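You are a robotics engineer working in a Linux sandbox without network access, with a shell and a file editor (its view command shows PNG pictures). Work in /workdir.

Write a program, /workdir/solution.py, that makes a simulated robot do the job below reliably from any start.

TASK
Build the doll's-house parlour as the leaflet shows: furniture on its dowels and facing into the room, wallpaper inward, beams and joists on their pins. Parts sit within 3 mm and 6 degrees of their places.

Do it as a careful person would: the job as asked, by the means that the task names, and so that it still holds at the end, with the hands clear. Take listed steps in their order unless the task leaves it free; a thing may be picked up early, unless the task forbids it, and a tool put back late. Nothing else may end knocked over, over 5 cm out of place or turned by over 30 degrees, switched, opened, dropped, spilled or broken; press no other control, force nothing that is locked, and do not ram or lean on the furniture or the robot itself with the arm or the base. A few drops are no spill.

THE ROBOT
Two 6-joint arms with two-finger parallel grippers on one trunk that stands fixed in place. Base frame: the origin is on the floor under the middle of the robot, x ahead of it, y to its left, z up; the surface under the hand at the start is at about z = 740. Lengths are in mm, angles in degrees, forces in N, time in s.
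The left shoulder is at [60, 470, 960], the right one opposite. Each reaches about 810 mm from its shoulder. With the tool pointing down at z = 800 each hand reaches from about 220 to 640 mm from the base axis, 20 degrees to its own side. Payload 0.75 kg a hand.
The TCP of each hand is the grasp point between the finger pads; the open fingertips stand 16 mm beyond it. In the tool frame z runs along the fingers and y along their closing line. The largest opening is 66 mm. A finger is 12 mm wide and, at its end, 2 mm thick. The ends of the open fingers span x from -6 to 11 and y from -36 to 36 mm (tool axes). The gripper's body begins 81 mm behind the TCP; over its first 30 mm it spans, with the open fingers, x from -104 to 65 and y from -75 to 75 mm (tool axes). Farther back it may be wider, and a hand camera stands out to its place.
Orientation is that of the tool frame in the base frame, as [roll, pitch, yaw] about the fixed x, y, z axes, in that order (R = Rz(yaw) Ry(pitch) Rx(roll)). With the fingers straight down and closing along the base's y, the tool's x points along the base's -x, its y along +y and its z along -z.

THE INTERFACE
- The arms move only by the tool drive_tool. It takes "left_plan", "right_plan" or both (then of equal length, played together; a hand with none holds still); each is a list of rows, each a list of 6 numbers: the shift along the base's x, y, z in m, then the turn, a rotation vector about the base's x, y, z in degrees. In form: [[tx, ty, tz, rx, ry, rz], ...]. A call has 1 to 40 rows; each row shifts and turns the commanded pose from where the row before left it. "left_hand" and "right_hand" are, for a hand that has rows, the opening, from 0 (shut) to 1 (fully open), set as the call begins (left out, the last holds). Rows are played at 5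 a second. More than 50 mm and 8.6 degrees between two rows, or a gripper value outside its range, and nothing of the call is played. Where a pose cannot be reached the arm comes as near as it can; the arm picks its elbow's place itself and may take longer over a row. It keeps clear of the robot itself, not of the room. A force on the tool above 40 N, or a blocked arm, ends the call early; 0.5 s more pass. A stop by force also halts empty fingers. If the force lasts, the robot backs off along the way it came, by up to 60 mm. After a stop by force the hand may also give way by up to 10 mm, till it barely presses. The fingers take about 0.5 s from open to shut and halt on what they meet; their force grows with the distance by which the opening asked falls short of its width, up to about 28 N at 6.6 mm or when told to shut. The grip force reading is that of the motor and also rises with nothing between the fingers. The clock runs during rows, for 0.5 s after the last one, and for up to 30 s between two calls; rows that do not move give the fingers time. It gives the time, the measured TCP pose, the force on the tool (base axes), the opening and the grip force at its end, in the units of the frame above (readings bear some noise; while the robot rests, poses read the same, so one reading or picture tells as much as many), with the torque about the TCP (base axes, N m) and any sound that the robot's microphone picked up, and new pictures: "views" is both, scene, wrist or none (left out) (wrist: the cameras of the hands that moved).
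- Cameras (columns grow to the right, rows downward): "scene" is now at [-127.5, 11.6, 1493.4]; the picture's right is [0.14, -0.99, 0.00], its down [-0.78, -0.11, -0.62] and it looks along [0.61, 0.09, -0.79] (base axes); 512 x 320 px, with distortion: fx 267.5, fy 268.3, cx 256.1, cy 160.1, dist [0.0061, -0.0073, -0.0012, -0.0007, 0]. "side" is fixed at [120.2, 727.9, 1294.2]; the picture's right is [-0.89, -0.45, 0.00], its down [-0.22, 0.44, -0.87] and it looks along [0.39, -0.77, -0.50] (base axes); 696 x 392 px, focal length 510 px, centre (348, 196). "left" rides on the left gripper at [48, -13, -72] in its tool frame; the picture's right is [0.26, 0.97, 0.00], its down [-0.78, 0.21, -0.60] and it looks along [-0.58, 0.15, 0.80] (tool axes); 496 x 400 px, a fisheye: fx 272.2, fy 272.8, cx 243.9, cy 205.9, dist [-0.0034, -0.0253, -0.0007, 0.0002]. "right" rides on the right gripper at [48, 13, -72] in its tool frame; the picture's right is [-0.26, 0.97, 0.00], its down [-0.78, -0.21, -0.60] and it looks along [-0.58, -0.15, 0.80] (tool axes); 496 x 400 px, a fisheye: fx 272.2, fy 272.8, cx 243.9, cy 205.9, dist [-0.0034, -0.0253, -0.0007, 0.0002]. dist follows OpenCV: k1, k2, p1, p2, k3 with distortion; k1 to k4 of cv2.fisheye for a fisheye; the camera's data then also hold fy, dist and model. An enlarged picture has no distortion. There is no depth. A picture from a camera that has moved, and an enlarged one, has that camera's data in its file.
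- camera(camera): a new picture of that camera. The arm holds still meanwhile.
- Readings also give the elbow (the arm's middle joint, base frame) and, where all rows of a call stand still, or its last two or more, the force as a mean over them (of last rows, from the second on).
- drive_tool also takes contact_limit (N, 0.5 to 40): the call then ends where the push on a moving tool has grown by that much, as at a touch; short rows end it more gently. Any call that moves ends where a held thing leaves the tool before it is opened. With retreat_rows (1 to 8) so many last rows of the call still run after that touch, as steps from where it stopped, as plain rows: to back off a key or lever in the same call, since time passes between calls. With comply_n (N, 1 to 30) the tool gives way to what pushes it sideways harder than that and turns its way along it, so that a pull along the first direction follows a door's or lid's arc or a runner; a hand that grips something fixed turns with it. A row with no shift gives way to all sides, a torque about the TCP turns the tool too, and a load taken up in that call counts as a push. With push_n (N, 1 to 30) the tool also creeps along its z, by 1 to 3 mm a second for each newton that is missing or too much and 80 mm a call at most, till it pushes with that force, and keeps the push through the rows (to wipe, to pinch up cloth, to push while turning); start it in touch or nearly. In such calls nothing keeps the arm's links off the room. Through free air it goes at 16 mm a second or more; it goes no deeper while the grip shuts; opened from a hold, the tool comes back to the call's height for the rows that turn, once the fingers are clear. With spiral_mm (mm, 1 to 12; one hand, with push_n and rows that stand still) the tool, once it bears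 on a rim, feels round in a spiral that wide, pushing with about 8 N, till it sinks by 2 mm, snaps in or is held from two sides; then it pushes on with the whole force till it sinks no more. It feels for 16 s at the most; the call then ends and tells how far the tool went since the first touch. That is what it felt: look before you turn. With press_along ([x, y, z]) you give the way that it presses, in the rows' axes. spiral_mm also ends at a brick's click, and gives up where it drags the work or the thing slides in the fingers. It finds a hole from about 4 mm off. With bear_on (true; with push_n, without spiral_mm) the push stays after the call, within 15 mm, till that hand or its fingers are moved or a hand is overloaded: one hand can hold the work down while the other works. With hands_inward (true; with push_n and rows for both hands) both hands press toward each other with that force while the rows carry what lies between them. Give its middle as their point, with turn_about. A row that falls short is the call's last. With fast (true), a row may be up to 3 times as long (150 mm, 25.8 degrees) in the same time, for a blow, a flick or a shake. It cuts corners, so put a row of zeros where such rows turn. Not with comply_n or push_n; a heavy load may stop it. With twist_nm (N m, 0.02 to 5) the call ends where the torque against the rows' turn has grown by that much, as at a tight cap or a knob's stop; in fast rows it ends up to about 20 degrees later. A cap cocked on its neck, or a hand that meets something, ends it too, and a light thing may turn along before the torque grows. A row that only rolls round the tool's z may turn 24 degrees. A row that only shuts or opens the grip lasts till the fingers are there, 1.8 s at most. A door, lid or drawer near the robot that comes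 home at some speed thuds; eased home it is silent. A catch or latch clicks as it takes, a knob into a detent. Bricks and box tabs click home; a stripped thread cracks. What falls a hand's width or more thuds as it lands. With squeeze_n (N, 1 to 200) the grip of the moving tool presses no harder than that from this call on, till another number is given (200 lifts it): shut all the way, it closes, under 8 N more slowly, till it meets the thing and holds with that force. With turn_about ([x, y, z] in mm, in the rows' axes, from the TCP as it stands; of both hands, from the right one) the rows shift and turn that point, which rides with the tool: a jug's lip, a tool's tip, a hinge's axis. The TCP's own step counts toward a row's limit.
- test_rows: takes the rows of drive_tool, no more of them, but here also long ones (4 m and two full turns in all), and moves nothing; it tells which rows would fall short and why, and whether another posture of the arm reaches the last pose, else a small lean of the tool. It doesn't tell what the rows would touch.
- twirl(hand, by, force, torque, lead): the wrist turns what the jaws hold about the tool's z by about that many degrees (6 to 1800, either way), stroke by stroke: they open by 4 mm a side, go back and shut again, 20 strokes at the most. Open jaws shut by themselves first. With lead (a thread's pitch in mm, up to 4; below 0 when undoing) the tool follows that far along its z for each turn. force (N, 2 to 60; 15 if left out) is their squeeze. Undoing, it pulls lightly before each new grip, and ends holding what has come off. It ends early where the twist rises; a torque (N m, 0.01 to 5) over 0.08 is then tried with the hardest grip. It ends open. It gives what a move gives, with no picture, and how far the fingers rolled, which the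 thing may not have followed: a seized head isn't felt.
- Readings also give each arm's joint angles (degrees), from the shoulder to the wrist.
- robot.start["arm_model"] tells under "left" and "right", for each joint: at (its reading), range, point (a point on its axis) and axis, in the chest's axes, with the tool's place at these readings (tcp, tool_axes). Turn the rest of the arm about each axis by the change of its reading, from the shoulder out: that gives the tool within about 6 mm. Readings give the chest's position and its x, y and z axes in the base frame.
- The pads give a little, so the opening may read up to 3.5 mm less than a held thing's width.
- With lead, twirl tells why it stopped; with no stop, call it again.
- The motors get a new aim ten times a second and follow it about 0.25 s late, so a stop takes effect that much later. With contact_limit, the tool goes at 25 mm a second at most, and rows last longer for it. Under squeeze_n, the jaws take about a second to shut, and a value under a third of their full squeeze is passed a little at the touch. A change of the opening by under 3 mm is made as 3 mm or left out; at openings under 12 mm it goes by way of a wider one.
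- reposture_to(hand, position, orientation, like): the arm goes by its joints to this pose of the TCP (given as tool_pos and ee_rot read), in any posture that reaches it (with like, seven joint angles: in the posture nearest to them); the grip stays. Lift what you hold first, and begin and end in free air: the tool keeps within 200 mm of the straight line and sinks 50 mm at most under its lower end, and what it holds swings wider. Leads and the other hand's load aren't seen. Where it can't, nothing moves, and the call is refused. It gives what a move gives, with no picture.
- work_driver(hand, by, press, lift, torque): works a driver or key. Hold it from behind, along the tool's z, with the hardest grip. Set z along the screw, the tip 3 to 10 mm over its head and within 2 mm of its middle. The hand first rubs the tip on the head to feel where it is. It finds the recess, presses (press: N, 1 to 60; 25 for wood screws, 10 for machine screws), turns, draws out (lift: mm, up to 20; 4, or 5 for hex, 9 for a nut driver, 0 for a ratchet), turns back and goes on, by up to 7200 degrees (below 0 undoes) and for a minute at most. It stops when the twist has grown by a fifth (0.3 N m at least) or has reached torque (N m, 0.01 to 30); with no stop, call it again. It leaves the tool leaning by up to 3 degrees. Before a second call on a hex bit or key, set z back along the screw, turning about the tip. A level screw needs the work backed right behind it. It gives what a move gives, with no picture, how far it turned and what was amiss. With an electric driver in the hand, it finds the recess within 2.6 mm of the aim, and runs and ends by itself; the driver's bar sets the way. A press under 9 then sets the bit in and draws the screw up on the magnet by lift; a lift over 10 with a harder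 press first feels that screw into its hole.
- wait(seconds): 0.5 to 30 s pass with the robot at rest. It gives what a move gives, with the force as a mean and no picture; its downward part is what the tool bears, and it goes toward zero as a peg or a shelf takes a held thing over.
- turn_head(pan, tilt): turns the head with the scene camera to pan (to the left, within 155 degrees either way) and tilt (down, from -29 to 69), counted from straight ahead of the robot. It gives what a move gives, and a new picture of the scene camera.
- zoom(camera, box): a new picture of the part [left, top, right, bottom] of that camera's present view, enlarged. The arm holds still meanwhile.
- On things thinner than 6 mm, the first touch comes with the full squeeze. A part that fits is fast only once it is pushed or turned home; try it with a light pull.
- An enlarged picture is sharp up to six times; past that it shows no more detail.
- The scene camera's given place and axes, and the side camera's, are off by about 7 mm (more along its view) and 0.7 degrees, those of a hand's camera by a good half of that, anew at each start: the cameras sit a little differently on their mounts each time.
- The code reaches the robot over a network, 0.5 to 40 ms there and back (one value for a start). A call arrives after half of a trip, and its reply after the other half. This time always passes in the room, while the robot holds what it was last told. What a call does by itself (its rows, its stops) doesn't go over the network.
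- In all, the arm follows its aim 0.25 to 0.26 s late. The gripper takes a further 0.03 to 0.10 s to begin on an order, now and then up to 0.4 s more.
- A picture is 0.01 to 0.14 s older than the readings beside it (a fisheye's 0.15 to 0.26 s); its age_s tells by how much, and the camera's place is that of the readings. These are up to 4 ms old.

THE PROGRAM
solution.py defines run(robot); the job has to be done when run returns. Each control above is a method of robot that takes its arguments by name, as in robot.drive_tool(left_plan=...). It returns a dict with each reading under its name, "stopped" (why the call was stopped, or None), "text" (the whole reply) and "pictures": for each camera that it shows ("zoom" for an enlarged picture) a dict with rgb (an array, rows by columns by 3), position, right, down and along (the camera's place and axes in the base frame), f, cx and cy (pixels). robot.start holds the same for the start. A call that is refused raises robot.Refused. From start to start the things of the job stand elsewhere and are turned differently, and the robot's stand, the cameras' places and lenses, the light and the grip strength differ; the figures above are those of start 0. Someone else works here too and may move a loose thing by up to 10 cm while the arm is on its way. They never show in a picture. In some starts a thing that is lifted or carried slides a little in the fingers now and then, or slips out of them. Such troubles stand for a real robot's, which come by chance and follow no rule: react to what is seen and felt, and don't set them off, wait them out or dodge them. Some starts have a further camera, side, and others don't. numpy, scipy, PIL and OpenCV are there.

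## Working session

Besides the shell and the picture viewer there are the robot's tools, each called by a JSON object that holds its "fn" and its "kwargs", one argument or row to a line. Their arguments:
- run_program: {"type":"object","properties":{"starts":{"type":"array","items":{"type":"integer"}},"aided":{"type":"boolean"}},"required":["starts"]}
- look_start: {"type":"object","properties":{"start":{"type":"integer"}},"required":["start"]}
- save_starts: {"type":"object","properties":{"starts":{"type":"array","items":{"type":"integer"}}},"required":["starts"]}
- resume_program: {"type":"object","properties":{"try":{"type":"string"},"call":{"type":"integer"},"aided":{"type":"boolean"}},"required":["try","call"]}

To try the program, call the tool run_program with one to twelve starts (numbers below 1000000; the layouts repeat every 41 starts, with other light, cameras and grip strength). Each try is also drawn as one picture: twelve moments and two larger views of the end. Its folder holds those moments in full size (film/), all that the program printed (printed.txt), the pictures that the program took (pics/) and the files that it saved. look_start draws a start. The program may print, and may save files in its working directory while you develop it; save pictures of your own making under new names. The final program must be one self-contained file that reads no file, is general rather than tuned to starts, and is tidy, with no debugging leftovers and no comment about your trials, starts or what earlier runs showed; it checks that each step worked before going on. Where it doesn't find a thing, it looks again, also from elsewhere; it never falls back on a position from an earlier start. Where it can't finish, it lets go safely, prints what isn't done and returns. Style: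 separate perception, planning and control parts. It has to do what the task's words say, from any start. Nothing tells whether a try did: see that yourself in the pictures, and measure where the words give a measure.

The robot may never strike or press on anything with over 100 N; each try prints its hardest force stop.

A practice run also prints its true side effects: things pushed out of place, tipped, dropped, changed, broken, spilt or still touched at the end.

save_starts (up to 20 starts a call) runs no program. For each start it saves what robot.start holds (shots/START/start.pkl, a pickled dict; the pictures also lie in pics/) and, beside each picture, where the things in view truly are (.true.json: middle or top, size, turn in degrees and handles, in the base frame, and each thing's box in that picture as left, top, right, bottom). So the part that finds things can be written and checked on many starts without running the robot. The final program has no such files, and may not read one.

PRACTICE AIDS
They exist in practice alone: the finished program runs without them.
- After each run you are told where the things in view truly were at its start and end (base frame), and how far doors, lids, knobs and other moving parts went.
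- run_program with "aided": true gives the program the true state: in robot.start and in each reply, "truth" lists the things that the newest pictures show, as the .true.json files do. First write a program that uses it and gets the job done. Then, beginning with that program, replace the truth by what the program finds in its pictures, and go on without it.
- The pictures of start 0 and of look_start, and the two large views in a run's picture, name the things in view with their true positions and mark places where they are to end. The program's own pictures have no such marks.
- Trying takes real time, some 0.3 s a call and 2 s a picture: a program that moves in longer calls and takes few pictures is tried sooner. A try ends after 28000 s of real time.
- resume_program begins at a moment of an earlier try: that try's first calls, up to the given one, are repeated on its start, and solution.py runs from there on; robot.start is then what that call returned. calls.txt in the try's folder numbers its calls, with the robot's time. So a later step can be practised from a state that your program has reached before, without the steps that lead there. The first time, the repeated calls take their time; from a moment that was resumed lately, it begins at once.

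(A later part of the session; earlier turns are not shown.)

```bash
cd /workdir; wc -l src/*.py; ls dev runs | head -100; cat build.sh
```

```text
   186 src/00_head.py
   176 src/10_models.py
   101 src/15_arm.py
   346 src/20_vision.py
    79 src/22_reckon.py
    58 src/23_world.py
    34 src/24_kit.py
   188 src/25_search.py
   106 src/26_eyes.py
   129 src/27_finder.py
   135 src/30_paths.py
   153 src/31_grasps.py
   362 src/33_plans.py
   136 src/40_hand.py
    90 src/42_moves.py
   244 src/44_job.py
   188 src/46_build.py
  2711 total
dev:
P.json
a1.py
a2.py
a3.py
a4.py
a5.py
a6.py
b1.py
b2.py
b3.py
b4.py
b5.py
b6.py
b7.py
b8.npy
b8.py
ba.pkl
ba.py
base.py
bench.py
bench_a.pkl
bench_base.pkl
body.pkl
bv.py
c1.py
c2.py
chk.py
d1.py
e2.py
e3.py
e4.py
e5.py
e6.py
e7.py
e8.py
ed.py
f1.py
f2.py
f3.py
f4.py
g1.py
g2.py
gt.pkl
gt.py
hyp_k0.pkl
hyp_k12.pkl
hyp_k4.pkl
lf.py
lf2.py
lg.sh
lib.py
m1.py
m2.pkl
m2.py
m3.py
m4.py
m5.py
m6.pkl
m6.py
m7.py
m8.py
mont.py
overlays
p1.py
plot.py
pm.py
r1.py
rec.py
recidx.pkl
res.sh
resume.txt
rl.py
s0.py
s1.py
s2.py
s3.py
s4.py
s5.py
s6.py
s7.py
s8.py
spy.py
src_v1
state.py
surveys
sv.py
t.py
t2.py
t3.py
truth.py
util.py
worlds
x1.py
x2.py
x3.py
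x4.py
x5.py
x6.py

#!/bin/sh
# build.sh [dev files]: concatenate the sources (and dev add-ons) into solution.py
cd /workdir; cat src/*.py "$@" > solution.py
```

```bash
cd /workdir; cat src/00_head.py src/10_models.py
```

```text
"""Build the doll's-house parlour with two arms.

The file has four parts: geometry and models, perception, planning and control.
Lengths are in mm and angles in degrees; a pose is a 4 x 4 matrix.
"""
import contextlib
import copy
import itertools

import cv2
import numpy as np
from scipy.ndimage import gaussian_filter1d, maximum_filter1d
from scipy.spatial import ConvexHull
from scipy.spatial.transform import Rotation

# ======================================================================================
# Geometry
# ======================================================================================

X, Y, Z = np.eye(3)


def unit(v):
    v = np.asarray(v, float)
    return v / np.maximum(np.linalg.norm(v, axis=-1, keepdims=True), 1e-12)


def turn(vector):
    """Rotation matrix of a rotation vector in degrees."""
    return cv2.Rodrigues(np.radians(np.asarray(vector, float)))[0]


def turn_vector(matrix):
    return Rotation.from_matrix(matrix[:3, :3]).as_rotvec(degrees=True)


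def pose(position=(0, 0, 0), rotation=None):
    T = np.eye(4)
    T[:3, 3] = position
    if rotation is not None:
        T[:3, :3] = rotation
    return T


def upright(x, y, z, yaw):
    return pose((x, y, z), turn(yaw * Z))


def inverse(T):
    return pose(-T[:3, :3].T @ T[:3, 3], T[:3, :3].T)


def apply(T, points):
    return np.asarray(points, float) @ T[:3, :3].T + T[:3, 3]


def shifted(T, by):
    return pose(T[:3, 3] + by, T[:3, :3])


def motion(twist, pivot):
    """The rigid motion that turns by twist[3:] about pivot and shifts by twist[:3]."""
    R = turn(twist[3:])
    return pose(pivot + twist[:3] - R @ pivot, R)


def twist_of(M, pivot):
    return np.r_[apply(M, pivot) - pivot, turn_vector(M)]


def gap(A, B):
    """Shift and turn, in the outer frame, that lead from pose A to pose B."""
    return np.r_[B[:3, 3] - A[:3, 3], turn_vector(B[:3, :3] @ A[:3, :3].T)]


def blend(A, B, share):
    step = gap(A, B) * share
    return pose(A[:3, 3] + step[:3], turn(step[3:]) @ A[:3, :3])


def yaw_of(T):
    return np.degrees(np.arctan2(T[1, 0], T[0, 0]))


def lean_of(T):
    return np.degrees(np.arccos(np.clip(T[2, 2], -1, 1)))


def wrap(angle):
    return (angle + 180) % 360 - 180


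def slab(z, xs, ys):
    return [(x, y, z) for x in xs for y in ys]


def brick(xs, ys, zs):
    return slab(zs[0], xs, ys) + slab(zs[1], xs, ys)


class Solid:
    """A convex piece of one colour. Trust says how well its edges match the real thing."""

    def __init__(self, points, colour, trust=1.0):
        self.points, self.colour, self.trust = np.asarray(points, float), colour, trust


def box(xs, ys, zs, colour, trust=1.0):
    return Solid(list(itertools.product(xs, ys, zs)), colour, trust)


def lathe(x, y, profile, colour, trust=1.0, sides=12):
    """A round piece about an upright axis; profile lists (radius, height)."""
    a = np.arange(sides) * 2 * np.pi / sides
    grow = 2 / (1 + np.cos(np.pi / sides))
    return Solid([(x + grow * r * np.cos(t), y + grow * r * np.sin(t), z)
                  for r, z in profile for t in a], colour, trust)


def moved(solid, T):
    return Solid(apply(T, solid.points), solid.colour, solid.trust)


class Shape:
    """Convex solids and printed lines, laid out for ray casting, edge sampling and clearance tests."""

    def __init__(self, solids, lines=()):
        self.solids, self.lines = solids, np.array(lines, float).reshape(-1, 2, 3)
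        self.points = np.vstack([s.points for s in solids])
        planes, owner, edges, volumes, first = [], [], [], [], 0
        for index, solid in enumerate(solids):
            hull = ConvexHull(solid.points)
            alike = np.abs(hull.equations[:, None] - hull.equations).max(-1) < 1e-5
            kept, face = np.unique(alike.argmax(1), return_inverse=True)
            for a, neighbours in enumerate(hull.neighbors):
                for k, b in enumerate(neighbours):
                    if face[a] < face[b]:
                        ends = np.delete(hull.simplices[a], k) + first
                        edges.append((*ends, face[a] + len(owner), face[b] + len(owner)))
            planes.append(hull.equations[kept])
            volumes.append(hull.volume)
            owner += [index] * len(kept)
            first += len(solid.points)
        self.planes, self.owner, self.edges = np.vstack(planes), np.array(owner), np.array(edges)
        normals = self.planes[:, :3]
        self.creased = (normals[self.edges[:, 2]] * normals[self.edges[:, 3]]).sum(1) < 0.6
        self.colours = np.array([solids[i].colour for i in owner], float)
        self.trust = np.array([solids[i].trust for i in owner])
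        self.low, self.high = self.points.min(0), self.points.max(0)
        self.middle = (self.low + self.high) / 2
        self.centre = np.average([s.points.mean(0) for s in solids], axis=0, weights=volumes)
        self.radius = np.linalg.norm(self.points - self.middle, axis=1).max()
        spans = [np.c_[s.points.min(0), s.points.max(0)] for s in solids]
        self.blocks = np.array([brick(*span) for span in spans if np.ptp(span, axis=1).min() > 0.6], float)

    def cast(self, origin, rays):
        """For rays from one origin: one over the distance to the first hit (0: none), and its face."""
        height = self.planes[:, :3] @ origin + self.planes[:, 3]
        height[np.abs(height) < 1e-6] = 1e-6
        outside = np.bincount(self.owner, height > 0) > 0
        front = np.flatnonzero(height > 0)
        back = np.flatnonzero((height < 0) & outside[self.owner])
        if not len(front):
            return np.zeros(len(rays)), np.zeros(len(rays), int)
        slopes = (-self.planes[:, :3] / height[:, None]).astype(np.float32)
        rays = rays.T.astype(np.float32)
        entries = slopes[front] @ rays
        starts = np.flatnonzero(np.diff(self.owner[front], prepend=-1))
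        enter = np.minimum.reduceat(entries, starts)
        leave = np.maximum.reduceat(slopes[back] @ rays,
                                    np.flatnonzero(np.diff(self.owner[back], prepend=-1)))
        enter[(enter <= leave) | (enter < 0)] = 0
        solid = np.flatnonzero(outside)[enter.argmax(0)]
        entries[self.owner[front][:, None] != solid] = np.inf
        return enter.max(0), front[entries.argmin(0)]


class Body:
    """A shape at a pose."""

    def __init__(self, name, shape, at=None):
        self.name, self.shape, self.pose = name, shape, np.eye(4) if at is None else at

    @property
    def middle(self):
        return apply(self.pose, self.shape.middle)


# ======================================================================================
# Models. The kit frame has its origin under the middle of the parlour floor, on the mat,
# with x to the back of the room and y to its left. A part's own frame has x along its
# long side and its front towards -y, with the origin in the middle of its foot.
# ======================================================================================

GREEN, BENCH, PINE, OAK, DARK = (98, 128, 108), (180, 160, 106), (164, 138, 88), (202, 165, 90), (78, 70, 58)
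RUG, CREAM, BLACK, DOWEL, WALNUT = (164, 71, 63), (215, 208, 148), (18, 17, 14), (205, 188, 130), (98, 71, 46)
PALE, WHITE, BLUE, RUBBER = (210, 196, 135), (220, 232, 208), (58, 77, 108), (30, 29, 26)

FLOOR_TOP, BENCH_TOP = 18.0, -10.0
MAT_X, MAT_Y = (-190.0, 130.0), (-400.0, 400.0)
BENCH_X, BENCH_Y = (-240.0, 560.0), 645.0
SOCKETS = [(x, y) for x in (65, -65) for y in (100, -100)]
POST_HEIGHT, WALL_HEIGHT, BEAM_HEIGHT = 110.0, 108.0, 9.5


def both(size):
    return np.array([-size, size], float)


def peg(x, y, z, radius, height, trust):
    return lathe(x, y, [(radius, z), (radius, z + height - 1.3), (radius - 0.9, z + height)], DOWEL, trust)


def patch(x, y, z, radius, colour):
    return lathe(x, y, [(radius, z), (radius, z + 0.05)], colour, 0.4)


def dial(x, y, z, radius, colour):
    return moved(patch(0, 0, 0, radius, colour), pose((x, y, z), turn(90 * X)))


def cushion(xs, ys, zs, bevel=1.5):
    spans = [(min(s), max(s)) for s in (xs, ys, zs)]
    points = [p for k in range(3) for p in itertools.product(
        *[(low, high) if j == k else (low + bevel, high - bevel) for j, (low, high) in enumerate(spans)])]
    return Solid(points, BLUE, 0.6)


def mat_shape():
    lines = [[(x, MAT_Y[0], 0), (x, MAT_Y[1], 0)] for x in 50 * np.arange(-3, 4) - 30.55]
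    lines += [[(MAT_X[0], y, 0), (MAT_X[1], y, 0)] for y in 50 * np.arange(-7, 8) - 0.42]
    return Shape([box((-190, 129.2), both(399.85), (-0.05, 0), GREEN),
                  box((-189.99, 129.19), both(399.84), (BENCH_TOP, -0.02), (150, 110, 60)),
                  box(BENCH_X, both(BENCH_Y), (-40, BENCH_TOP), BENCH, 1e-9)], lines)


DOWELS = [(52, 74), (52, 48), (52, 18), (52, -18), (53, -63), (-18, 32), (-8.84, -34.63), (-19.16, -49.37)]


def floor_shape():
    top = FLOOR_TOP - 0.15
    solids = [box(both(83.1), both(118), (0, top), DARK), box(both(83.11), both(94.75), (top - 0.01, top + 0.02), OAK),
              box((-59.9, 19.8), (-76, 68.5), (top, top + 0.04), CREAM, 0.3),
              box((-58, 17.9), (-74.1, 66.6), (top, top + 0.06), RUG)]
    solids += [box(x + both(5.2), y + both(5.2), (top, top + 0.03), BLACK, 0.5) for x, y in SOCKETS]
    solids += [peg(x, y, top, 2.45, 6.6, 0.5) for x, y in DOWELS]
    for side in (-1, 1):
        solids += [box(side * np.array([84.1, 92]), both(60), (0, 7.5), PINE),
                   box(both(50), side * np.array([119, 127]), (0, 7.5), PINE)]
    border = [(x, y, top + 0.06) for x, y in ((-49.6, -65.7), (9.5, -65.7), (9.5, 58.2), (-49.6, 58.2))]
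    return Shape(solids, [(border[k], border[k - 1]) for k in range(4)])


def wall_rack_shape():
    solids = []
    for x, side in itertools.product((-45.1, 24.8, 94.8), (-1, 1)):
        xs = x + side * np.array([3, 9.9])
        solids.append(box(xs, 272 + both(55.8), (0, 5.3), PINE))
        solids += [box(xs, 272 + end + both(3.8), (5.3, 17.3), PINE) for end in (-50, 50)]
    return Shape(solids)


FIXTURES = [Body("mat", mat_shape()), Body("floor", floor_shape()), Body("wall rack", wall_rack_shape()),
            Body("post rack", Shape([box(-145 + both(16), 272 + both(96), (0, 14), PINE)])),
            Body("rails", Shape([box((-45, 113.9), y + both(3.9), (0, 7.8), PINE) for y in (-330, -220.3)]))]


def fireplace_shape():
    return Shape([box(both(28), both(8.95), (0, 8.2), WHITE), box(both(28), both(8.95), (48.2, 51.8), WHITE),
                  box(both(26), (-4.9, 8.94), (38.2, 48.2), WHITE), box(both(16), (6.4, 8.93), (8.2, 38.2), (36, 36, 32))]
                 + [box((16 * s, 26 * s), (-4.9, 8.94), (8.2, 38.2), WHITE) for s in (-1, 1)])


def dresser_shape():
    return Shape([box(both(23), both(8.9), (0, 36.1), PALE), box(both(23), (-1.8, 8.9), (36.1, 76.2), PALE),
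                  box(both(23), (-4.85, 8.9), (76.2, 78.9), PALE),
                  box(both(22.9), (-1.82, -1.8), (36.1, 76.2), (125, 115, 75), 0.3)]
                 + [dial(x, -1.82, z, 5, WHITE) for x in (-14.5, 0, 14.5) for z in (47.5, 66)])


def clock_shape():
    return Shape([box(both(10.9), both(7.8), (0, 7.8), WALNUT), box(both(9.9), both(6.6), (7.8, 22), WALNUT),
                  box(both(7.4), (-5.2, 6.2), (22, 64.4), WALNUT), box(both(9.9), both(6.8), (64.4, 84.9), WALNUT),
                  dial(0, -6.8, 74.5, 7.6, WHITE)])


def armchair_shape():
    return Shape([box(both(16.85), both(15.85), (0, 9.2), WALNUT), cushion(both(11), (-15.75, 9.2), (7.7, 18.6)),
                  cushion(both(16.8), (9.2, 15.8), (7.7, 43.85))]
                 + [cushion((11 * s, 16.8 * s), (-15.75, 9.2), (7.7, 27.9)) for s in (-1, 1)])


def table_shape():
    return Shape([lathe(0, 0, [(13.65, 0), (13.65, 7.9)], WALNUT, sides=24), lathe(0, 0, [(5.6, 7.9), (5.6, 26)], WALNUT),
                  lathe(0, 0, [(20.95, 26), (20.95, 33)], (108, 80, 56), sides=24)])


def post_shape():
    corners = [box((2.8 * a, 8.75 * a), (2.8 * b, 8.75 * b), (0, POST_HEIGHT + 0.01), WALNUT) for a in (-1, 1) for b in (-1, 1)]
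    return Shape(corners + [box(both(4.85), both(4.85), (0, POST_HEIGHT), (68, 48, 31), 0.3), peg(0, 0, POST_HEIGHT, 3, 11, 1),
                            box(both(4.8), both(4.8), (-11, 0), WALNUT)])


def wall_shape(half, paper, fittings):
    """A papered panel; fittings lists (half width, heights, how far proud, colour, trust)."""
    return Shape([box(both(half), both(2), (0, 107.6), PALE),
                  box(both(half + 0.01), (-2.02, -2), (32.9, 107.61), paper),
                  box(both(half + 0.01), (-2.02, -2), (-0.01, 32.9), (205, 215, 190))]
                 + [box(both(w), (-2 - proud, -2), zs, colour, trust) for w, zs, proud, colour, trust in fittings])


def beam_shape():
    return Shape([box(both(108.8), both(9), (0, BEAM_HEIGHT), WALNUT)]
                 + [peg(x, 0, BEAM_HEIGHT, 2.35, 9.4, 0.6) for x in both(36)]
                 + [patch(x, 0, BEAM_HEIGHT, 3.6, (30, 24, 18)) for x in both(100)])


def joist_shape():
    return Shape([box(both(74), both(6.5), (0, 8.7), PALE)] + [patch(x, 0, 8.7, 2.95, (78, 66, 40)) for x in both(65)])


SHAPES = {
    "fireplace": fireplace_shape(), "dresser": dresser_shape(), "clock": clock_shape(),
    "armchair": armchair_shape(), "table": table_shape(), "post": post_shape(),
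    "long wall": wall_shape(94.35, (232, 222, 128), [(17.8, (61.9, 87.6), 1.5, (200, 165, 65), 0.5),
                                                    (15.3, (64.4, 85.1), 1.52, (135, 175, 155), 0.4)]),
    "door wall": wall_shape(59.25, (215, 166, 152), [(18.8, (0.1, 82.5), 0.5, (102, 88, 62), 1)]),
    "window wall": wall_shape(59.25, (134, 177, 135), [(21.9, (34.2, 89.8), 1.5, WHITE, 1),
                                                      (18.9, (37.7, 86.3), 1.52, (125, 170, 195), 0.4)]),
    "beam": beam_shape(), "joist": joist_shape()}

TURNS = {"table": 24, "post": 4, "beam": 2, "joist": 2}
SYMMETRIES = {kind: np.array([upright(0, 0, 0, 360 * k / TURNS.get(kind, 1)) for k in range(TURNS.get(kind, 1))])
              for kind in SHAPES}


class Book(dict):
    """A table whose entries are worked out when first asked for."""

    def __init__(self, make):
        super().__init__()
        self.make = make

    def __missing__(self, key):
        self[key] = self.make(key)
        return self[key]


def finger_shape(side, trust, grow=0.0):
    """One finger in the tool frame, with the hand shut."""
    wider = both(grow)
    tip = slab(16 + grow, wider + (-1.1, 8.9), wider + (-0.1, 1.4))
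    knuckle = slab(-34, wider + (-18.7, 18.7), wider + (4.7, 23.4))
    root = (slab(-34.01, wider + (-19.7, 20.7), wider + (4.2, 25)) + slab(-46, wider + (-27, 30), wider + (4, 27))
            + slab(-56, wider + (-27, 30), wider + (4.5, 27)) + slab(-78, (-20, 20), wider + (5, 28)))
    return Shape([Solid(np.array(tip + knuckle) * (1, side, 1), RUBBER, trust),
                  Solid(np.array(root) * (1, side, 1), RUBBER, 0)])


FINGERS = {side: finger_shape(side, 1) for side in (-1, 1)}
FINGER_MASKS = {side: finger_shape(side, 0, 1.2) for side in (-1, 1)}
FULL_OPENING = 66.0
```

```bash
cd /workdir; cat src/15_arm.py src/20_vision.py
```

```text
# The arms. Joint angles q hold six values; all of these functions take stacks of them too.

SIDES = {"left": 1, "right": -1}
SHOULDER = np.array([60.0, 470.0, 960.0])
LINKS = np.array([(0, 0, 0), (59.5, 0, 300), (0, 0, 300), (0, 0, 0), (0, 0, 0), (0, 0, 199.8)])
UPPER_ARM, ELBOW_KINK = np.hypot(59.5, 300), np.degrees(np.arctan2(59.5, 300))
JOINT_LOW, JOINT_HIGH = np.array([-90, -60, 15, -172, 11, -172]), np.array([110, 70, 174, 172, 124, 172])


def spin(axis, angle):
    """Rotation matrices about the coordinate axis of that index."""
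    angle = np.radians(angle)
    R = np.zeros(np.shape(angle) + (3, 3))
    a, b = (axis + 1) % 3, (axis + 2) % 3
    R[..., axis, axis] = 1
    R[..., a, a] = R[..., b, b] = np.cos(angle)
    R[..., b, a], R[..., a, b] = np.sin(angle), -np.sin(angle)
    return R


def link_poses(side, q):
    """Pose of each link at its far end, in the base frame; the last one is the tool's."""
    q = np.asarray(q, float)
    poses = np.tile(np.eye(4), q.shape + (1, 1))
    R, p = np.eye(3), SHOULDER * (1, side, 1)
    for j, axis in enumerate((2, 1, 1, 2, 1, 2)):
        R = R @ spin(axis, q[..., j] * (-side if axis == 2 else 1))
        p = p + R @ LINKS[j]
        poses[..., j, :3, :3], poses[..., j, :3, 3] = R, p
    return poses


def forward(side, q):
    return link_poses(side, q)[..., 5, :, :]


def joint_axes(side, links):
    return np.array([-side * T[:3, 2] if j in (0, 3, 5) else T[:3, 1] for j, T in enumerate(links)])


def joint_motions(side, q, pivot):
    """The twist about pivot that one degree of each joint makes, as columns."""
    links = link_poses(side, q)
    axes, points = joint_axes(side, links), links[[0, 0, 1, 2, 3, 4], :3, 3]
    return np.c_[np.radians(np.cross(axes, pivot - points)), axes].T


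def gravity_levers(side, q):
    """For each joint, the torque of a unit weight at unit distance along upper arm, forearm and hand."""
    links = link_poses(side, q)
    along = np.array([unit(links[1, :3, :3] @ LINKS[1]), links[2, :3, 2], links[5, :3, 2]])
    return joint_axes(side, links) @ np.cross(Z, along).T * (np.arange(6)[:, None] <= (1, 2, 4))


def backward(side, T):
    """Joint angles, with the elbow up, for tool poses; beyond reach the elbow comes out straight."""
    wrist = T[..., :3, 3] - LINKS[5, 2] * T[..., :3, 2] - SHOULDER * (1, side, 1)
    heading = np.degrees(np.arctan2(wrist[..., 1], wrist[..., 0]))
    bend = np.arccos(np.clip(((wrist ** 2).sum(-1) - UPPER_ARM ** 2 - 300 ** 2) / (600 * UPPER_ARM), -1, 1))
    shoulder = np.degrees(np.arctan2(np.hypot(wrist[..., 0], wrist[..., 1]), wrist[..., 2])
                          - np.arctan2(300 * np.sin(bend), UPPER_ARM + 300 * np.cos(bend))) - ELBOW_KINK
    elbow = np.degrees(bend) + ELBOW_KINK
    M = np.swapaxes(spin(2, heading) @ spin(1, shoulder + elbow), -1, -2) @ T[..., :3, :3]
    hand = np.degrees([np.arctan2(M[..., 1, 2], M[..., 0, 2]), np.arccos(np.clip(M[..., 2, 2], -1, 1)),
                       np.arctan2(M[..., 2, 1], -M[..., 2, 0])])
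    return np.stack([-side * heading, shoulder, elbow, -side * hand[0], hand[1], -side * hand[2]], -1)


def within_limits(q, margin=0.0):
    return ((q > JOINT_LOW + margin) & (q < JOINT_HIGH - margin)).all(-1)


def hand_pieces(side, opening):
    """Corners of the convex pieces of a hand, in the tool frame; the two finger ends come first."""
    tip = slab(16, (-1.5, 9.5), (0, 2)) + slab(-34, (-19, 19), (3, 23.5))
    root = brick((-27, 30), (4, 28), (-34, -78))
    fingers = [(np.array(piece) + (0, opening / 2, 0)) * (1, s, 1) for piece in (tip, root) for s in (-1, 1)]
    return np.array(fingers + [brick((-22, 30), both(77), (-77, -108)), brick((-120, -22), both(25), (-84, -140)),
                               brick((30, 65), both(13) - 13 * side, (-69, -105)),
                               brick((-42, 32), both(32), (-108, -225))], float)


def hand_blocks(side, opening):
    """The same hand as boxes along the tool's axes, with its tapering fingers cut in slices."""
    pieces, cuts = hand_pieces(side, opening), (0, 0.12, 0.27, 0.48, 0.72, 1)
    return np.vstack([[np.vstack([p[:4] + share * (p[4:] - p[:4]) for share in ends])
                       for p in pieces[:2] for ends in zip(cuts, cuts[1:])], pieces[2:]])


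FOREARM = np.array([brick(both(28), both(32), (25, -320))], float)
UPPER_LINK = np.array([slab(20, both(30), both(35)) + slab(-300, both(30) - 59.5, both(35))], float)


def arm_mask(pieces):
    return Shape([Solid(corners, RUBBER, 0) for corners in pieces])


PALM_MASKS = {side: arm_mask(hand_pieces(side, 0)[4:]) for side in (-1, 1)}
LINK_MASKS = {1: arm_mask(UPPER_LINK), 2: arm_mask(FOREARM)}


# ======================================================================================
# Perception: pictures, and fitting models to their edges
# ======================================================================================

class View:
    """One picture with its lens, and the camera's pose."""

    def __init__(self, picture):
        axes = np.array([picture["right"], picture["down"], picture["along"]], float).T
        u, _, v = np.linalg.svd(axes)
        self.read_pose = pose(picture["position"], u @ v)
        self.pose = self.read_pose.copy()
        self.focal = np.array([picture["f"], picture.get("fy", picture["f"])], float)
        self.centre = np.array([picture["cx"], picture["cy"]], float)
        self.lens = np.array(picture.get("dist", np.zeros(5)), float)
        self.fisheye = picture.get("model") == "fisheye"
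        self.rgb = np.asarray(picture["rgb"], np.float32)
        self.size = np.array(self.rgb.shape[1::-1])
        self.doubt, self.masks, self.tint = np.zeros((6, 6)), [], np.zeros(3)

    def slack(self, pivot):
        """Covariance, about pivot, of how far a model there may seem off in this view alone."""
        line = pivot - self.pose[:3, 3]
        slack = repivot(self.doubt, self.pose[:3, 3], pivot) + spread_of(0.08 + 0.1 * np.linalg.norm(line) / self.focal[0], 0.12)
        slack[:3, :3] += np.outer(line, line) * 0.008 ** 2
        return slack

    def _bend(self, xy):
        """Lens distortion of ideal picture coordinates."""
        k, r2 = self.lens, (xy ** 2).sum(-1, keepdims=True)
        if self.fisheye:
            return xy * (1 + r2 * (k[0] + r2 * (k[1] + r2 * (k[2] + r2 * k[3]))))
        slant = k[[3, 2]]
        return (xy * (1 + r2 * (k[0] + r2 * (k[1] + r2 * k[4])))
                + 2 * xy * (xy @ slant)[..., None] + r2 * slant)

    def project(self, points):
        """Pixels of points; those behind the camera come out far outside the picture."""
        p = (np.asarray(points, float) - self.pose[:3, 3]) @ self.pose[:3, :3]
        r = np.hypot(p[..., :1], p[..., 1:2]) + 1e-9
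        angle = np.arctan2(r, p[..., 2:])
        limit = 1.3 if self.fisheye or not self.lens.any() else 0.95
        xy = p[..., :2] / r * (angle if self.fisheye else np.tan(np.minimum(angle, limit)))
        return np.where(angle < limit, self._bend(xy) * self.focal + self.centre, -1e4)

    def rays(self, pixels):
        seen = (np.asarray(pixels, float) - self.centre) / self.focal
        xy = seen.copy()
        for _ in range(8 if self.lens.any() else 0):
            xy += seen - self._bend(xy)
        if self.fisheye:
            angle = np.linalg.norm(xy, axis=-1, keepdims=True) + 1e-9
            local = np.concatenate([xy / angle * np.sin(angle), np.cos(angle)], -1)
        else:
            local = unit(np.concatenate([xy, np.ones_like(xy[..., :1])], -1))
        return local @ self.pose[:3, :3].T

    def inside(self, pixels, margin=4):
        ok = ((pixels > margin) & (pixels < self.size - 1 - margin)).all(-1)
        if self.fisheye:
            ok &= np.linalg.norm((pixels - self.centre) / self.focal, axis=-1) < 0.98
        return ok

    def sample(self, pixels, image=None):
        pixels = pixels.astype(np.float32)
        return cv2.remap(self.rgb if image is None else image, pixels[..., 0], pixels[..., 1],
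                         cv2.INTER_LINEAR, borderMode=cv2.BORDER_REPLICATE)

    def balance(self, bodies):
        """Estimate exposure and colour cast from the known bodies in view, from the mat if it shows."""
        grid = np.stack(np.meshgrid(*[np.arange(6.0, n, 10) for n in self.size]), -1)
        hits = Hits(bodies, self.pose[:3, 3], self.rays(grid.reshape(-1, 2)))
        known = self.inside(grid).ravel() & (hits.body >= 0) & (hits.trust > 0)
        for chosen in (known, known & (hits.albedo == GREEN).all(1)):
            if chosen.sum() > 16:
                self.tint = np.median((tone(self.sample(grid)).reshape(-1, 3) - tone(hits.colour))[chosen], 0)


SHADE = np.array([0.58, 0.56, 0.5])


class Hits:
    """What rays from one point meet first among some bodies."""

    def __init__(self, bodies, origin, rays):
        count = len(rays)
        nearness, self.trust = np.zeros(count), np.ones(count)
        self.body, self.face = np.full(count, -1), np.full(count, -1)
        self.normal, self.albedo = np.zeros((count, 3)), np.full((count, 3), np.nan)
        for index, body in enumerate(bodies):
            shape, R = body.shape, body.pose[:3, :3]
            towards = body.middle - origin
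            reach = towards @ towards - shape.radius ** 2
            chosen = np.flatnonzero(rays @ towards > np.sqrt(reach)) if reach > 0 else np.arange(count)
            if not len(chosen):
                continue
            near, face = shape.cast((origin - body.pose[:3, 3]) @ R, rays[chosen] @ R)
            first = near > nearness[chosen]
            chosen, face = chosen[first], face[first]
            nearness[chosen], self.body[chosen], self.face[chosen] = near[first], index, face
            self.normal[chosen] = shape.planes[face, :3] @ R.T
            self.albedo[chosen], self.trust[chosen] = shape.colours[face], shape.trust[face]
        self.distance = 1 / np.maximum(nearness, 1e-6)
        self.colour = self.albedo * (SHADE + (1 - SHADE) * np.maximum(self.normal[:, 2:], 0))


def tone(rgb):
    """Brightness and two hue values, in which exposure, colour cast and shade are offsets."""
    mix = np.array([[0.35, 0.45, 0.2], [1, -1, 0], [0.5, 0.5, -1]], np.float32)
    return np.log(np.maximum(rgb, 0) + 12) @ mix.T


def resemblance(tones, colours):
    """From 0 to 1: how well tones match colours that may lie in bright light or in deep shade."""
    light = tone(colours)[..., :1]
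    lit = np.maximum(np.exp(tones[..., :1]) - 12, 1) / (np.exp(light) - 12)
    hue = (tones - tone(colours * lit))[..., 1:]
    excess = np.maximum(np.abs(tones[..., 0] - light[..., 0] + 0.2) - 0.35, 0)
    return np.exp(-0.5 * ((excess / 0.45) ** 2 + (hue[..., 0] / 0.085) ** 2 + ((hue[..., 1] - hue[..., 0]) / 0.11) ** 2))


class Outline:
    """Points on the visible edges of some bodies, with how each edge should look in a view.

    Sameness is how far the points of one edge err together, and so count for less.
    """

    def __init__(self, view, bodies, others=(), spacing=4.0, most=1200, sameness=0.0):
        self.view, eye = view, view.pose[:3, 3]
        found = [self._candidates(index, body, spacing) for index, body in enumerate(bodies)]
        points, tangents, owner, trust, is_line, source = (np.concatenate(c) for c in zip(*found))
        pixels = view.project(points)
        keep = np.flatnonzero(view.inside(pixels))
        keep = keep[np.unique(np.linspace(0, len(keep) - 1, min(len(keep), 3 * most)).astype(int))]
        points, tangents, pixels, is_line = points[keep], tangents[keep], pixels[keep], is_line[keep]
        along = unit(view.project(points + 0.05 * tangents) - pixels)
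        across = along[:, ::-1] * (1, -1)
        offsets = np.array([-2.6, -0.5, 0.5, 2.6])
        rays = view.rays(pixels + offsets[:, None, None] * across)
        hits = Hits(list(bodies) + list(others), eye, rays.reshape(-1, 3))
        colour, normal = hits.colour.reshape(4, -1, 3), hits.normal.reshape(4, -1, 3)
        distance = np.linalg.norm(points - eye, axis=1)
        nearest = hits.distance.reshape(4, -1)
        slack = 1 + 4 * distance / view.focal[0]
        own = hits.body.reshape(4, -1) == owner[keep]
        visible = (own & (np.abs(nearest - distance) < 3 * slack))[1:3].any(0) & (nearest[1:3].min(0) > distance - 3 * slack)
        visible &= own.all(0) | ~own[1:3].all(0)
        blocked = (hits.trust.reshape(4, -1) == 0).any(0)
        tones = tone(colour)
        step = tones[2] - tones[1]
        unknown = np.isnan(step).any(1)
        differs = (unknown | (np.abs(step).max(1) > 0.06) | ((normal[1] * normal[2]).sum(1) < 0.6)
                   | (np.abs(nearest[1] - nearest[2]) > 6 * slack))
        change = np.nan_to_num(np.abs(tones[[0, 3]] - tones[[1, 2]])).max((0, 2))
        crowded = change > 0.08 + 0.25 * np.nan_to_num(np.abs(step).max(1))
        good = np.flatnonzero(visible & ~blocked & np.where(is_line, ~differs & ~crowded, differs))
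        good = good[np.unique(np.linspace(0, len(good) - 1, min(len(good), most)).astype(int))]
        self.points, self.pixels, self.across = points[good], pixels[good], across[good]
        self.step, self.is_line, self.distance = step[good], is_line[good], distance[good]
        self.colours, self.own = colour[1:3, good], own[1:3, good]
        _, edge, length = np.unique(source[keep][good], return_inverse=True, return_counts=True)
        self.trust = trust[keep][good] * np.where(crowded[good], 0.35, 1) / (1 + sameness * length[edge])
        sheet = np.cross(rays[1], tangents)[good]
        self.gradient = sheet / ((sheet * (rays[2] - rays[1])[good]).sum(1) * self.distance + 1e-12)[:, None]

    def _candidates(self, index, body, spacing):
        shape, view = body.shape, self.view
        eye = apply(inverse(body.pose), view.pose[:3, 3])
        facing = shape.planes[:, :3] @ eye + shape.planes[:, 3] > 0
        a, b = facing[shape.edges[:, 2]], facing[shape.edges[:, 3]]
        trust = shape.trust[shape.edges[:, 2]]
        chosen = np.flatnonzero(((a != b) | (a & shape.creased)) & (trust > 0))
        ends = np.vstack([shape.points[shape.edges[chosen, :2]], shape.lines])
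        trust = np.r_[trust[chosen], np.full(len(shape.lines), 0.6)]
        name = np.r_[chosen, -1 - np.arange(len(shape.lines))]
        run = ends[:, 1] - ends[:, 0]
        sweep = np.arccos(np.clip((unit(ends[:, 0] - eye) * unit(ends[:, 1] - eye)).sum(1), -1, 1))
        count = np.floor(sweep * view.focal[0] / spacing + name * 0.618 % 1).astype(int)
        edge = np.repeat(np.arange(len(ends)), count)
        share = (np.arange(len(edge)) - np.repeat(np.cumsum(count) - count, count) + 0.5) / count[edge]
        return (apply(body.pose, ends[edge, 0] + share[:, None] * run[edge]),
                unit(run[edge]) @ body.pose[:3, :3].T, np.full(len(edge), index), trust[edge],
                name[edge] < 0, name[edge])

    def __len__(self):
        return len(self.points)

    def search(self, reach):
        """Find, for each point, the places across its edge where the picture may show that edge, and their odds."""
        self.offsets = np.arange(-reach - 3, reach + 3.1, 0.5)
        grid = self.pixels[:, None] + self.offsets[:, None] * self.across[:, None]
        along = self.across[:, None, ::-1] * (1, -1)
        strips = [self.view.sample(grid + k * along) for k in (-2, 0, 2)]
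        rgb = sum(strips) / 3
        tones = tone(gaussian_filter1d(rgb, 1.0, axis=1)) - self.view.tint
        slope = np.linalg.norm(gaussian_filter1d(rgb, 1.3, axis=1, order=1), axis=2)
        light = rgb[self.is_line].sum(2)
        slope[self.is_line] = -gaussian_filter1d(light - light.mean(1, keepdims=True), 2.6, axis=1, order=2, truncate=6)
        left, right = np.roll(slope, 1, 1), np.roll(slope, -1, 1)
        self.place = self.offsets + 0.25 * (left - right) / np.minimum(left + right - 2 * slope, -1e-6)
        i, j = np.nonzero((slope > left) & (slope >= right) & (np.abs(self.offsets) <= reach) & self.view.inside(grid, 1))
        askew = np.linalg.norm(gaussian_filter1d(strips[2] - strips[0], 1.3, axis=1)[i, j], axis=1) / 8
        ridge = np.maximum(tones[i, j, 0] - np.maximum(tones[i, j - 6, 0], tones[i, j + 6, 0]), 0)
        self.odds = np.zeros(slope.shape)
        self.odds[i, j] = np.where(self.is_line[i], 1.5 * (ridge ** 2 / (ridge ** 2 + 0.0015)) ** 2,
                                   self._odds(i, tones[i, [j - 4, j + 4]], askew / (np.abs(slope[i, j]) + 1e-6)))
        return self

    def _odds(self, points, sides, slant):
        """The odds that steps in the picture are the edges of some points, given the tones on their two sides."""
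        jump, expected, colours, own = sides[1] - sides[0], self.step[points], self.colours[:, points], self.own[:, points]
        power = ((jump * (1, 1.5, 1)) ** 2).sum(1)
        spread = (0.8, 0.1, 0.14) + 0.35 * np.abs(expected) + 0.06 * np.abs(expected[:, :1])
        misfit = np.nan_to_num((((jump - 0.85 * expected) / spread) ** 2).sum(1), nan=1.5)
        agreement = np.tanh(jump[:, 0] / 0.15) * np.tanh(expected[:, 0] / 0.4) + np.tanh((jump * expected)[:, 1:].sum(1) / 0.02)
        alike = np.nan_to_num(resemblance(sides, colours), nan=0.4)
        spilt = np.nan_to_num(resemblance(sides, colours[::-1])) * ~(np.abs(expected).max(1) < 0.01)
        return np.exp(3.3 * power / (power + 0.012) + 1.2 * power / (power + 0.15) + 1.6 / (1 + slant ** 2)
                      + 1.7 * np.exp(-0.35 * misfit) + 0.55 * np.nan_to_num(agreement)
                      + 1.8 * np.where(own, alike, 1).min(0) + (~own * (1.25 * alike - 2.2 * spilt)).sum(0) - 8.1)

    def jacobian(self, pivot):
        """Pixels that each point moves across its edge per mm and per degree about pivot."""
        return np.c_[self.gradient, np.radians(np.cross(self.points - pivot, self.gradient))]

    def match(self, predicted, width):
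        """For each point: where its edge lies, near the predicted offset, and the odds that it shows there."""
        weight = self.odds * np.exp(-((self.place - predicted[:, None]) / width) ** 2)
        odds = weight.sum(1)
        return (weight * self.place).sum(1) / (odds + 1e-12), odds

    def support(self, predicted, width):
        """How well the picture backs each row of predicted offsets."""
        blurred = maximum_filter1d(np.log(1 + self.odds / 0.05) / 3, 2 * int(width) + 1, axis=1)
        blurred = gaussian_filter1d(blurred, max(width, 0.8), axis=1)
        blurred[:, [0, -1]] = 0
        index = np.clip(np.rint((predicted - self.offsets[0]) * 2), 0, len(self.offsets) - 1).astype(int)
        return blurred[np.arange(len(self)), index] @ self.trust


class Fit:
    """A rigid motion about a pivot that brings model edges onto picture edges.

    Slacks hold, for each outline, the covariance of what its view alone may be off by. Backing is
    above 0 as far as the pictures show the edges there, and below 0 as far as they don't.
    """

    def __init__(self, outlines, slacks, pivot, prior, offset, widths, start):
        self.twist, self.own = start, np.zeros((len(outlines), 6))
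        jacobians = [o.jacobian(pivot) for o in outlines]
        for width in widths:
            grams, pulls, self.counts, backing = [], [], [], 0.0
            for outline, J, slack, own in zip(outlines, jacobians, slacks, self.own):
                place, odds = outline.match(J @ (self.twist + own), width)
                sure = odds / (odds + 0.08)
                backing += np.log((odds + 0.04) / 0.15) @ outline.trust
                weighted = J.T * sure * outline.trust / (1.5 * width ** 2)
                damping = np.linalg.inv(np.eye(6) + weighted @ J @ slack)
                grams.append(damping @ weighted @ J)
                pulls.append(damping @ weighted @ place)
                self.counts.append(float(sure @ outline.trust))
            self.information = sum(grams)
            self.twist = np.linalg.solve(self.information + prior, sum(pulls) - prior @ offset)
            self.own = [slack @ (pull - gram @ self.twist) for slack, pull, gram in zip(slacks, pulls, grams)]
        self.covariance = np.linalg.inv(self.information + prior)
        self.count = sum(self.counts)
        self.backing = backing
        self.worth = 0.6 * backing - 0.5 * (offset + self.twist) @ prior @ (offset + self.twist)
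        self.share = self.count / max(sum(o.trust.sum() for o in outlines), 1e-6)
        self.motion = motion(self.twist, pivot)


def align(outline_of, move, pivot, covariance, rounds=4, slack_of=lambda view: np.zeros((6, 6))):
    """Fit edges, given the covariance of the motion about pivot that may be needed.

    outline_of() gives the present outlines and move(M) shifts the model by M.
    Returns the last Fit, or None where too little of the model is in view.
    """
    prior, total, fit = np.linalg.inv(covariance), np.eye(4), None
    doubt, random = covariance, np.random.default_rng(0)
    for _ in range(rounds):
        outlines = [o for o in outline_of() if len(o) >= 8]
        if not outlines:
            return None
        jacobians, slacks = [o.jacobian(pivot) for o in outlines], [slack_of(o.view) for o in outlines]
        J = np.vstack(jacobians)
        spread = np.percentile(np.sqrt(((J @ doubt) * J).sum(1)), 80)
        loose = max(np.median(np.sqrt(((j @ slack) * j).sum(1))) for j, slack in zip(jacobians, slacks))
        for o in outlines:
            o.search(int(np.clip(2.6 * np.hypot(spread, loose) + 2, 4, 48)))
        offset = twist_of(total, pivot)
        starts, width = [np.zeros(6)], max(spread, 1.0)
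        if spread > 1.5:
            starts, width = _likely_twists(outlines, jacobians, doubt, spread, random), 1.5 + spread / 12
        widths = np.geomspace(1.3 * np.hypot(width, min(loose, 2)), 0.7, 6)
        fits = [Fit(outlines, slacks, pivot, prior, offset, widths, start) for start in starts]
        fit = max(fits, key=lambda f: f.worth)
        move(fit.motion)
        total = fit.motion @ total
        travel = np.percentile(np.abs(J @ fit.twist), 90)
        if travel < 0.7 and spread < 3:
            break
        doubt = doubt * min(1.0, (0.5 + 0.2 * travel) / max(spread, 1e-6)) ** 2
    return fit


def _likely_twists(outlines, jacobians, covariance, spread, random):
    """Search the motions that the covariance allows; returns the few best that differ."""
    root, J = np.linalg.cholesky(covariance), np.vstack(jacobians)
    units = random.normal(size=(int(np.clip(250 * spread, 500, 4000)), 6)) * 1.15
    units[0] = 0
    best = units[:1]
    for share, width in ((0.3, 0.3), (0.12, 0.18), (0.05, 0.08), (0, 0.05)):
        twists = units @ root.T
        value = sum(o.support((twists @ j.T).astype(np.float32), max(1.0, width * spread * 2))
                    for o, j in zip(outlines, jacobians)) - (units ** 2).sum(1)
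        best = units[np.argsort(-value)[:40]]
        units = np.vstack([best, np.repeat(best, 15, 0) + share * random.normal(size=(600, 6))])
    kept = []
    for twist in best @ root.T:
        if all(np.std(J @ (twist - other)) > 1.5 for other in kept):
            kept.append(twist)
    return kept[:4]


def spread_of(shift, angle):
    """Covariance of a motion from the deviations of its shifts and turns."""
    return np.diag(np.r_[np.broadcast_to(shift, 3), np.broadcast_to(angle, 3)].astype(float) ** 2)


def locate_camera(view, landmarks, others, covariance, carried=()):
    """Correct view.pose, and the bodies carried with the camera, by bodies whose poses are known."""
    def move(M):
        for thing in (view, *carried):
            thing.pose = inverse(M) @ thing.pose

    return align(lambda: [Outline(view, landmarks, [*others, *carried])], move, view.pose[:3, 3].copy(), covariance)


def repivot(covariance, old, new):
    """The covariance of a motion about one pivot, as that about another."""
    A = np.eye(6)
    A[:3, 3:] = np.radians(np.cross(np.eye(3), new - old)).T
    return A @ covariance @ A.T
```

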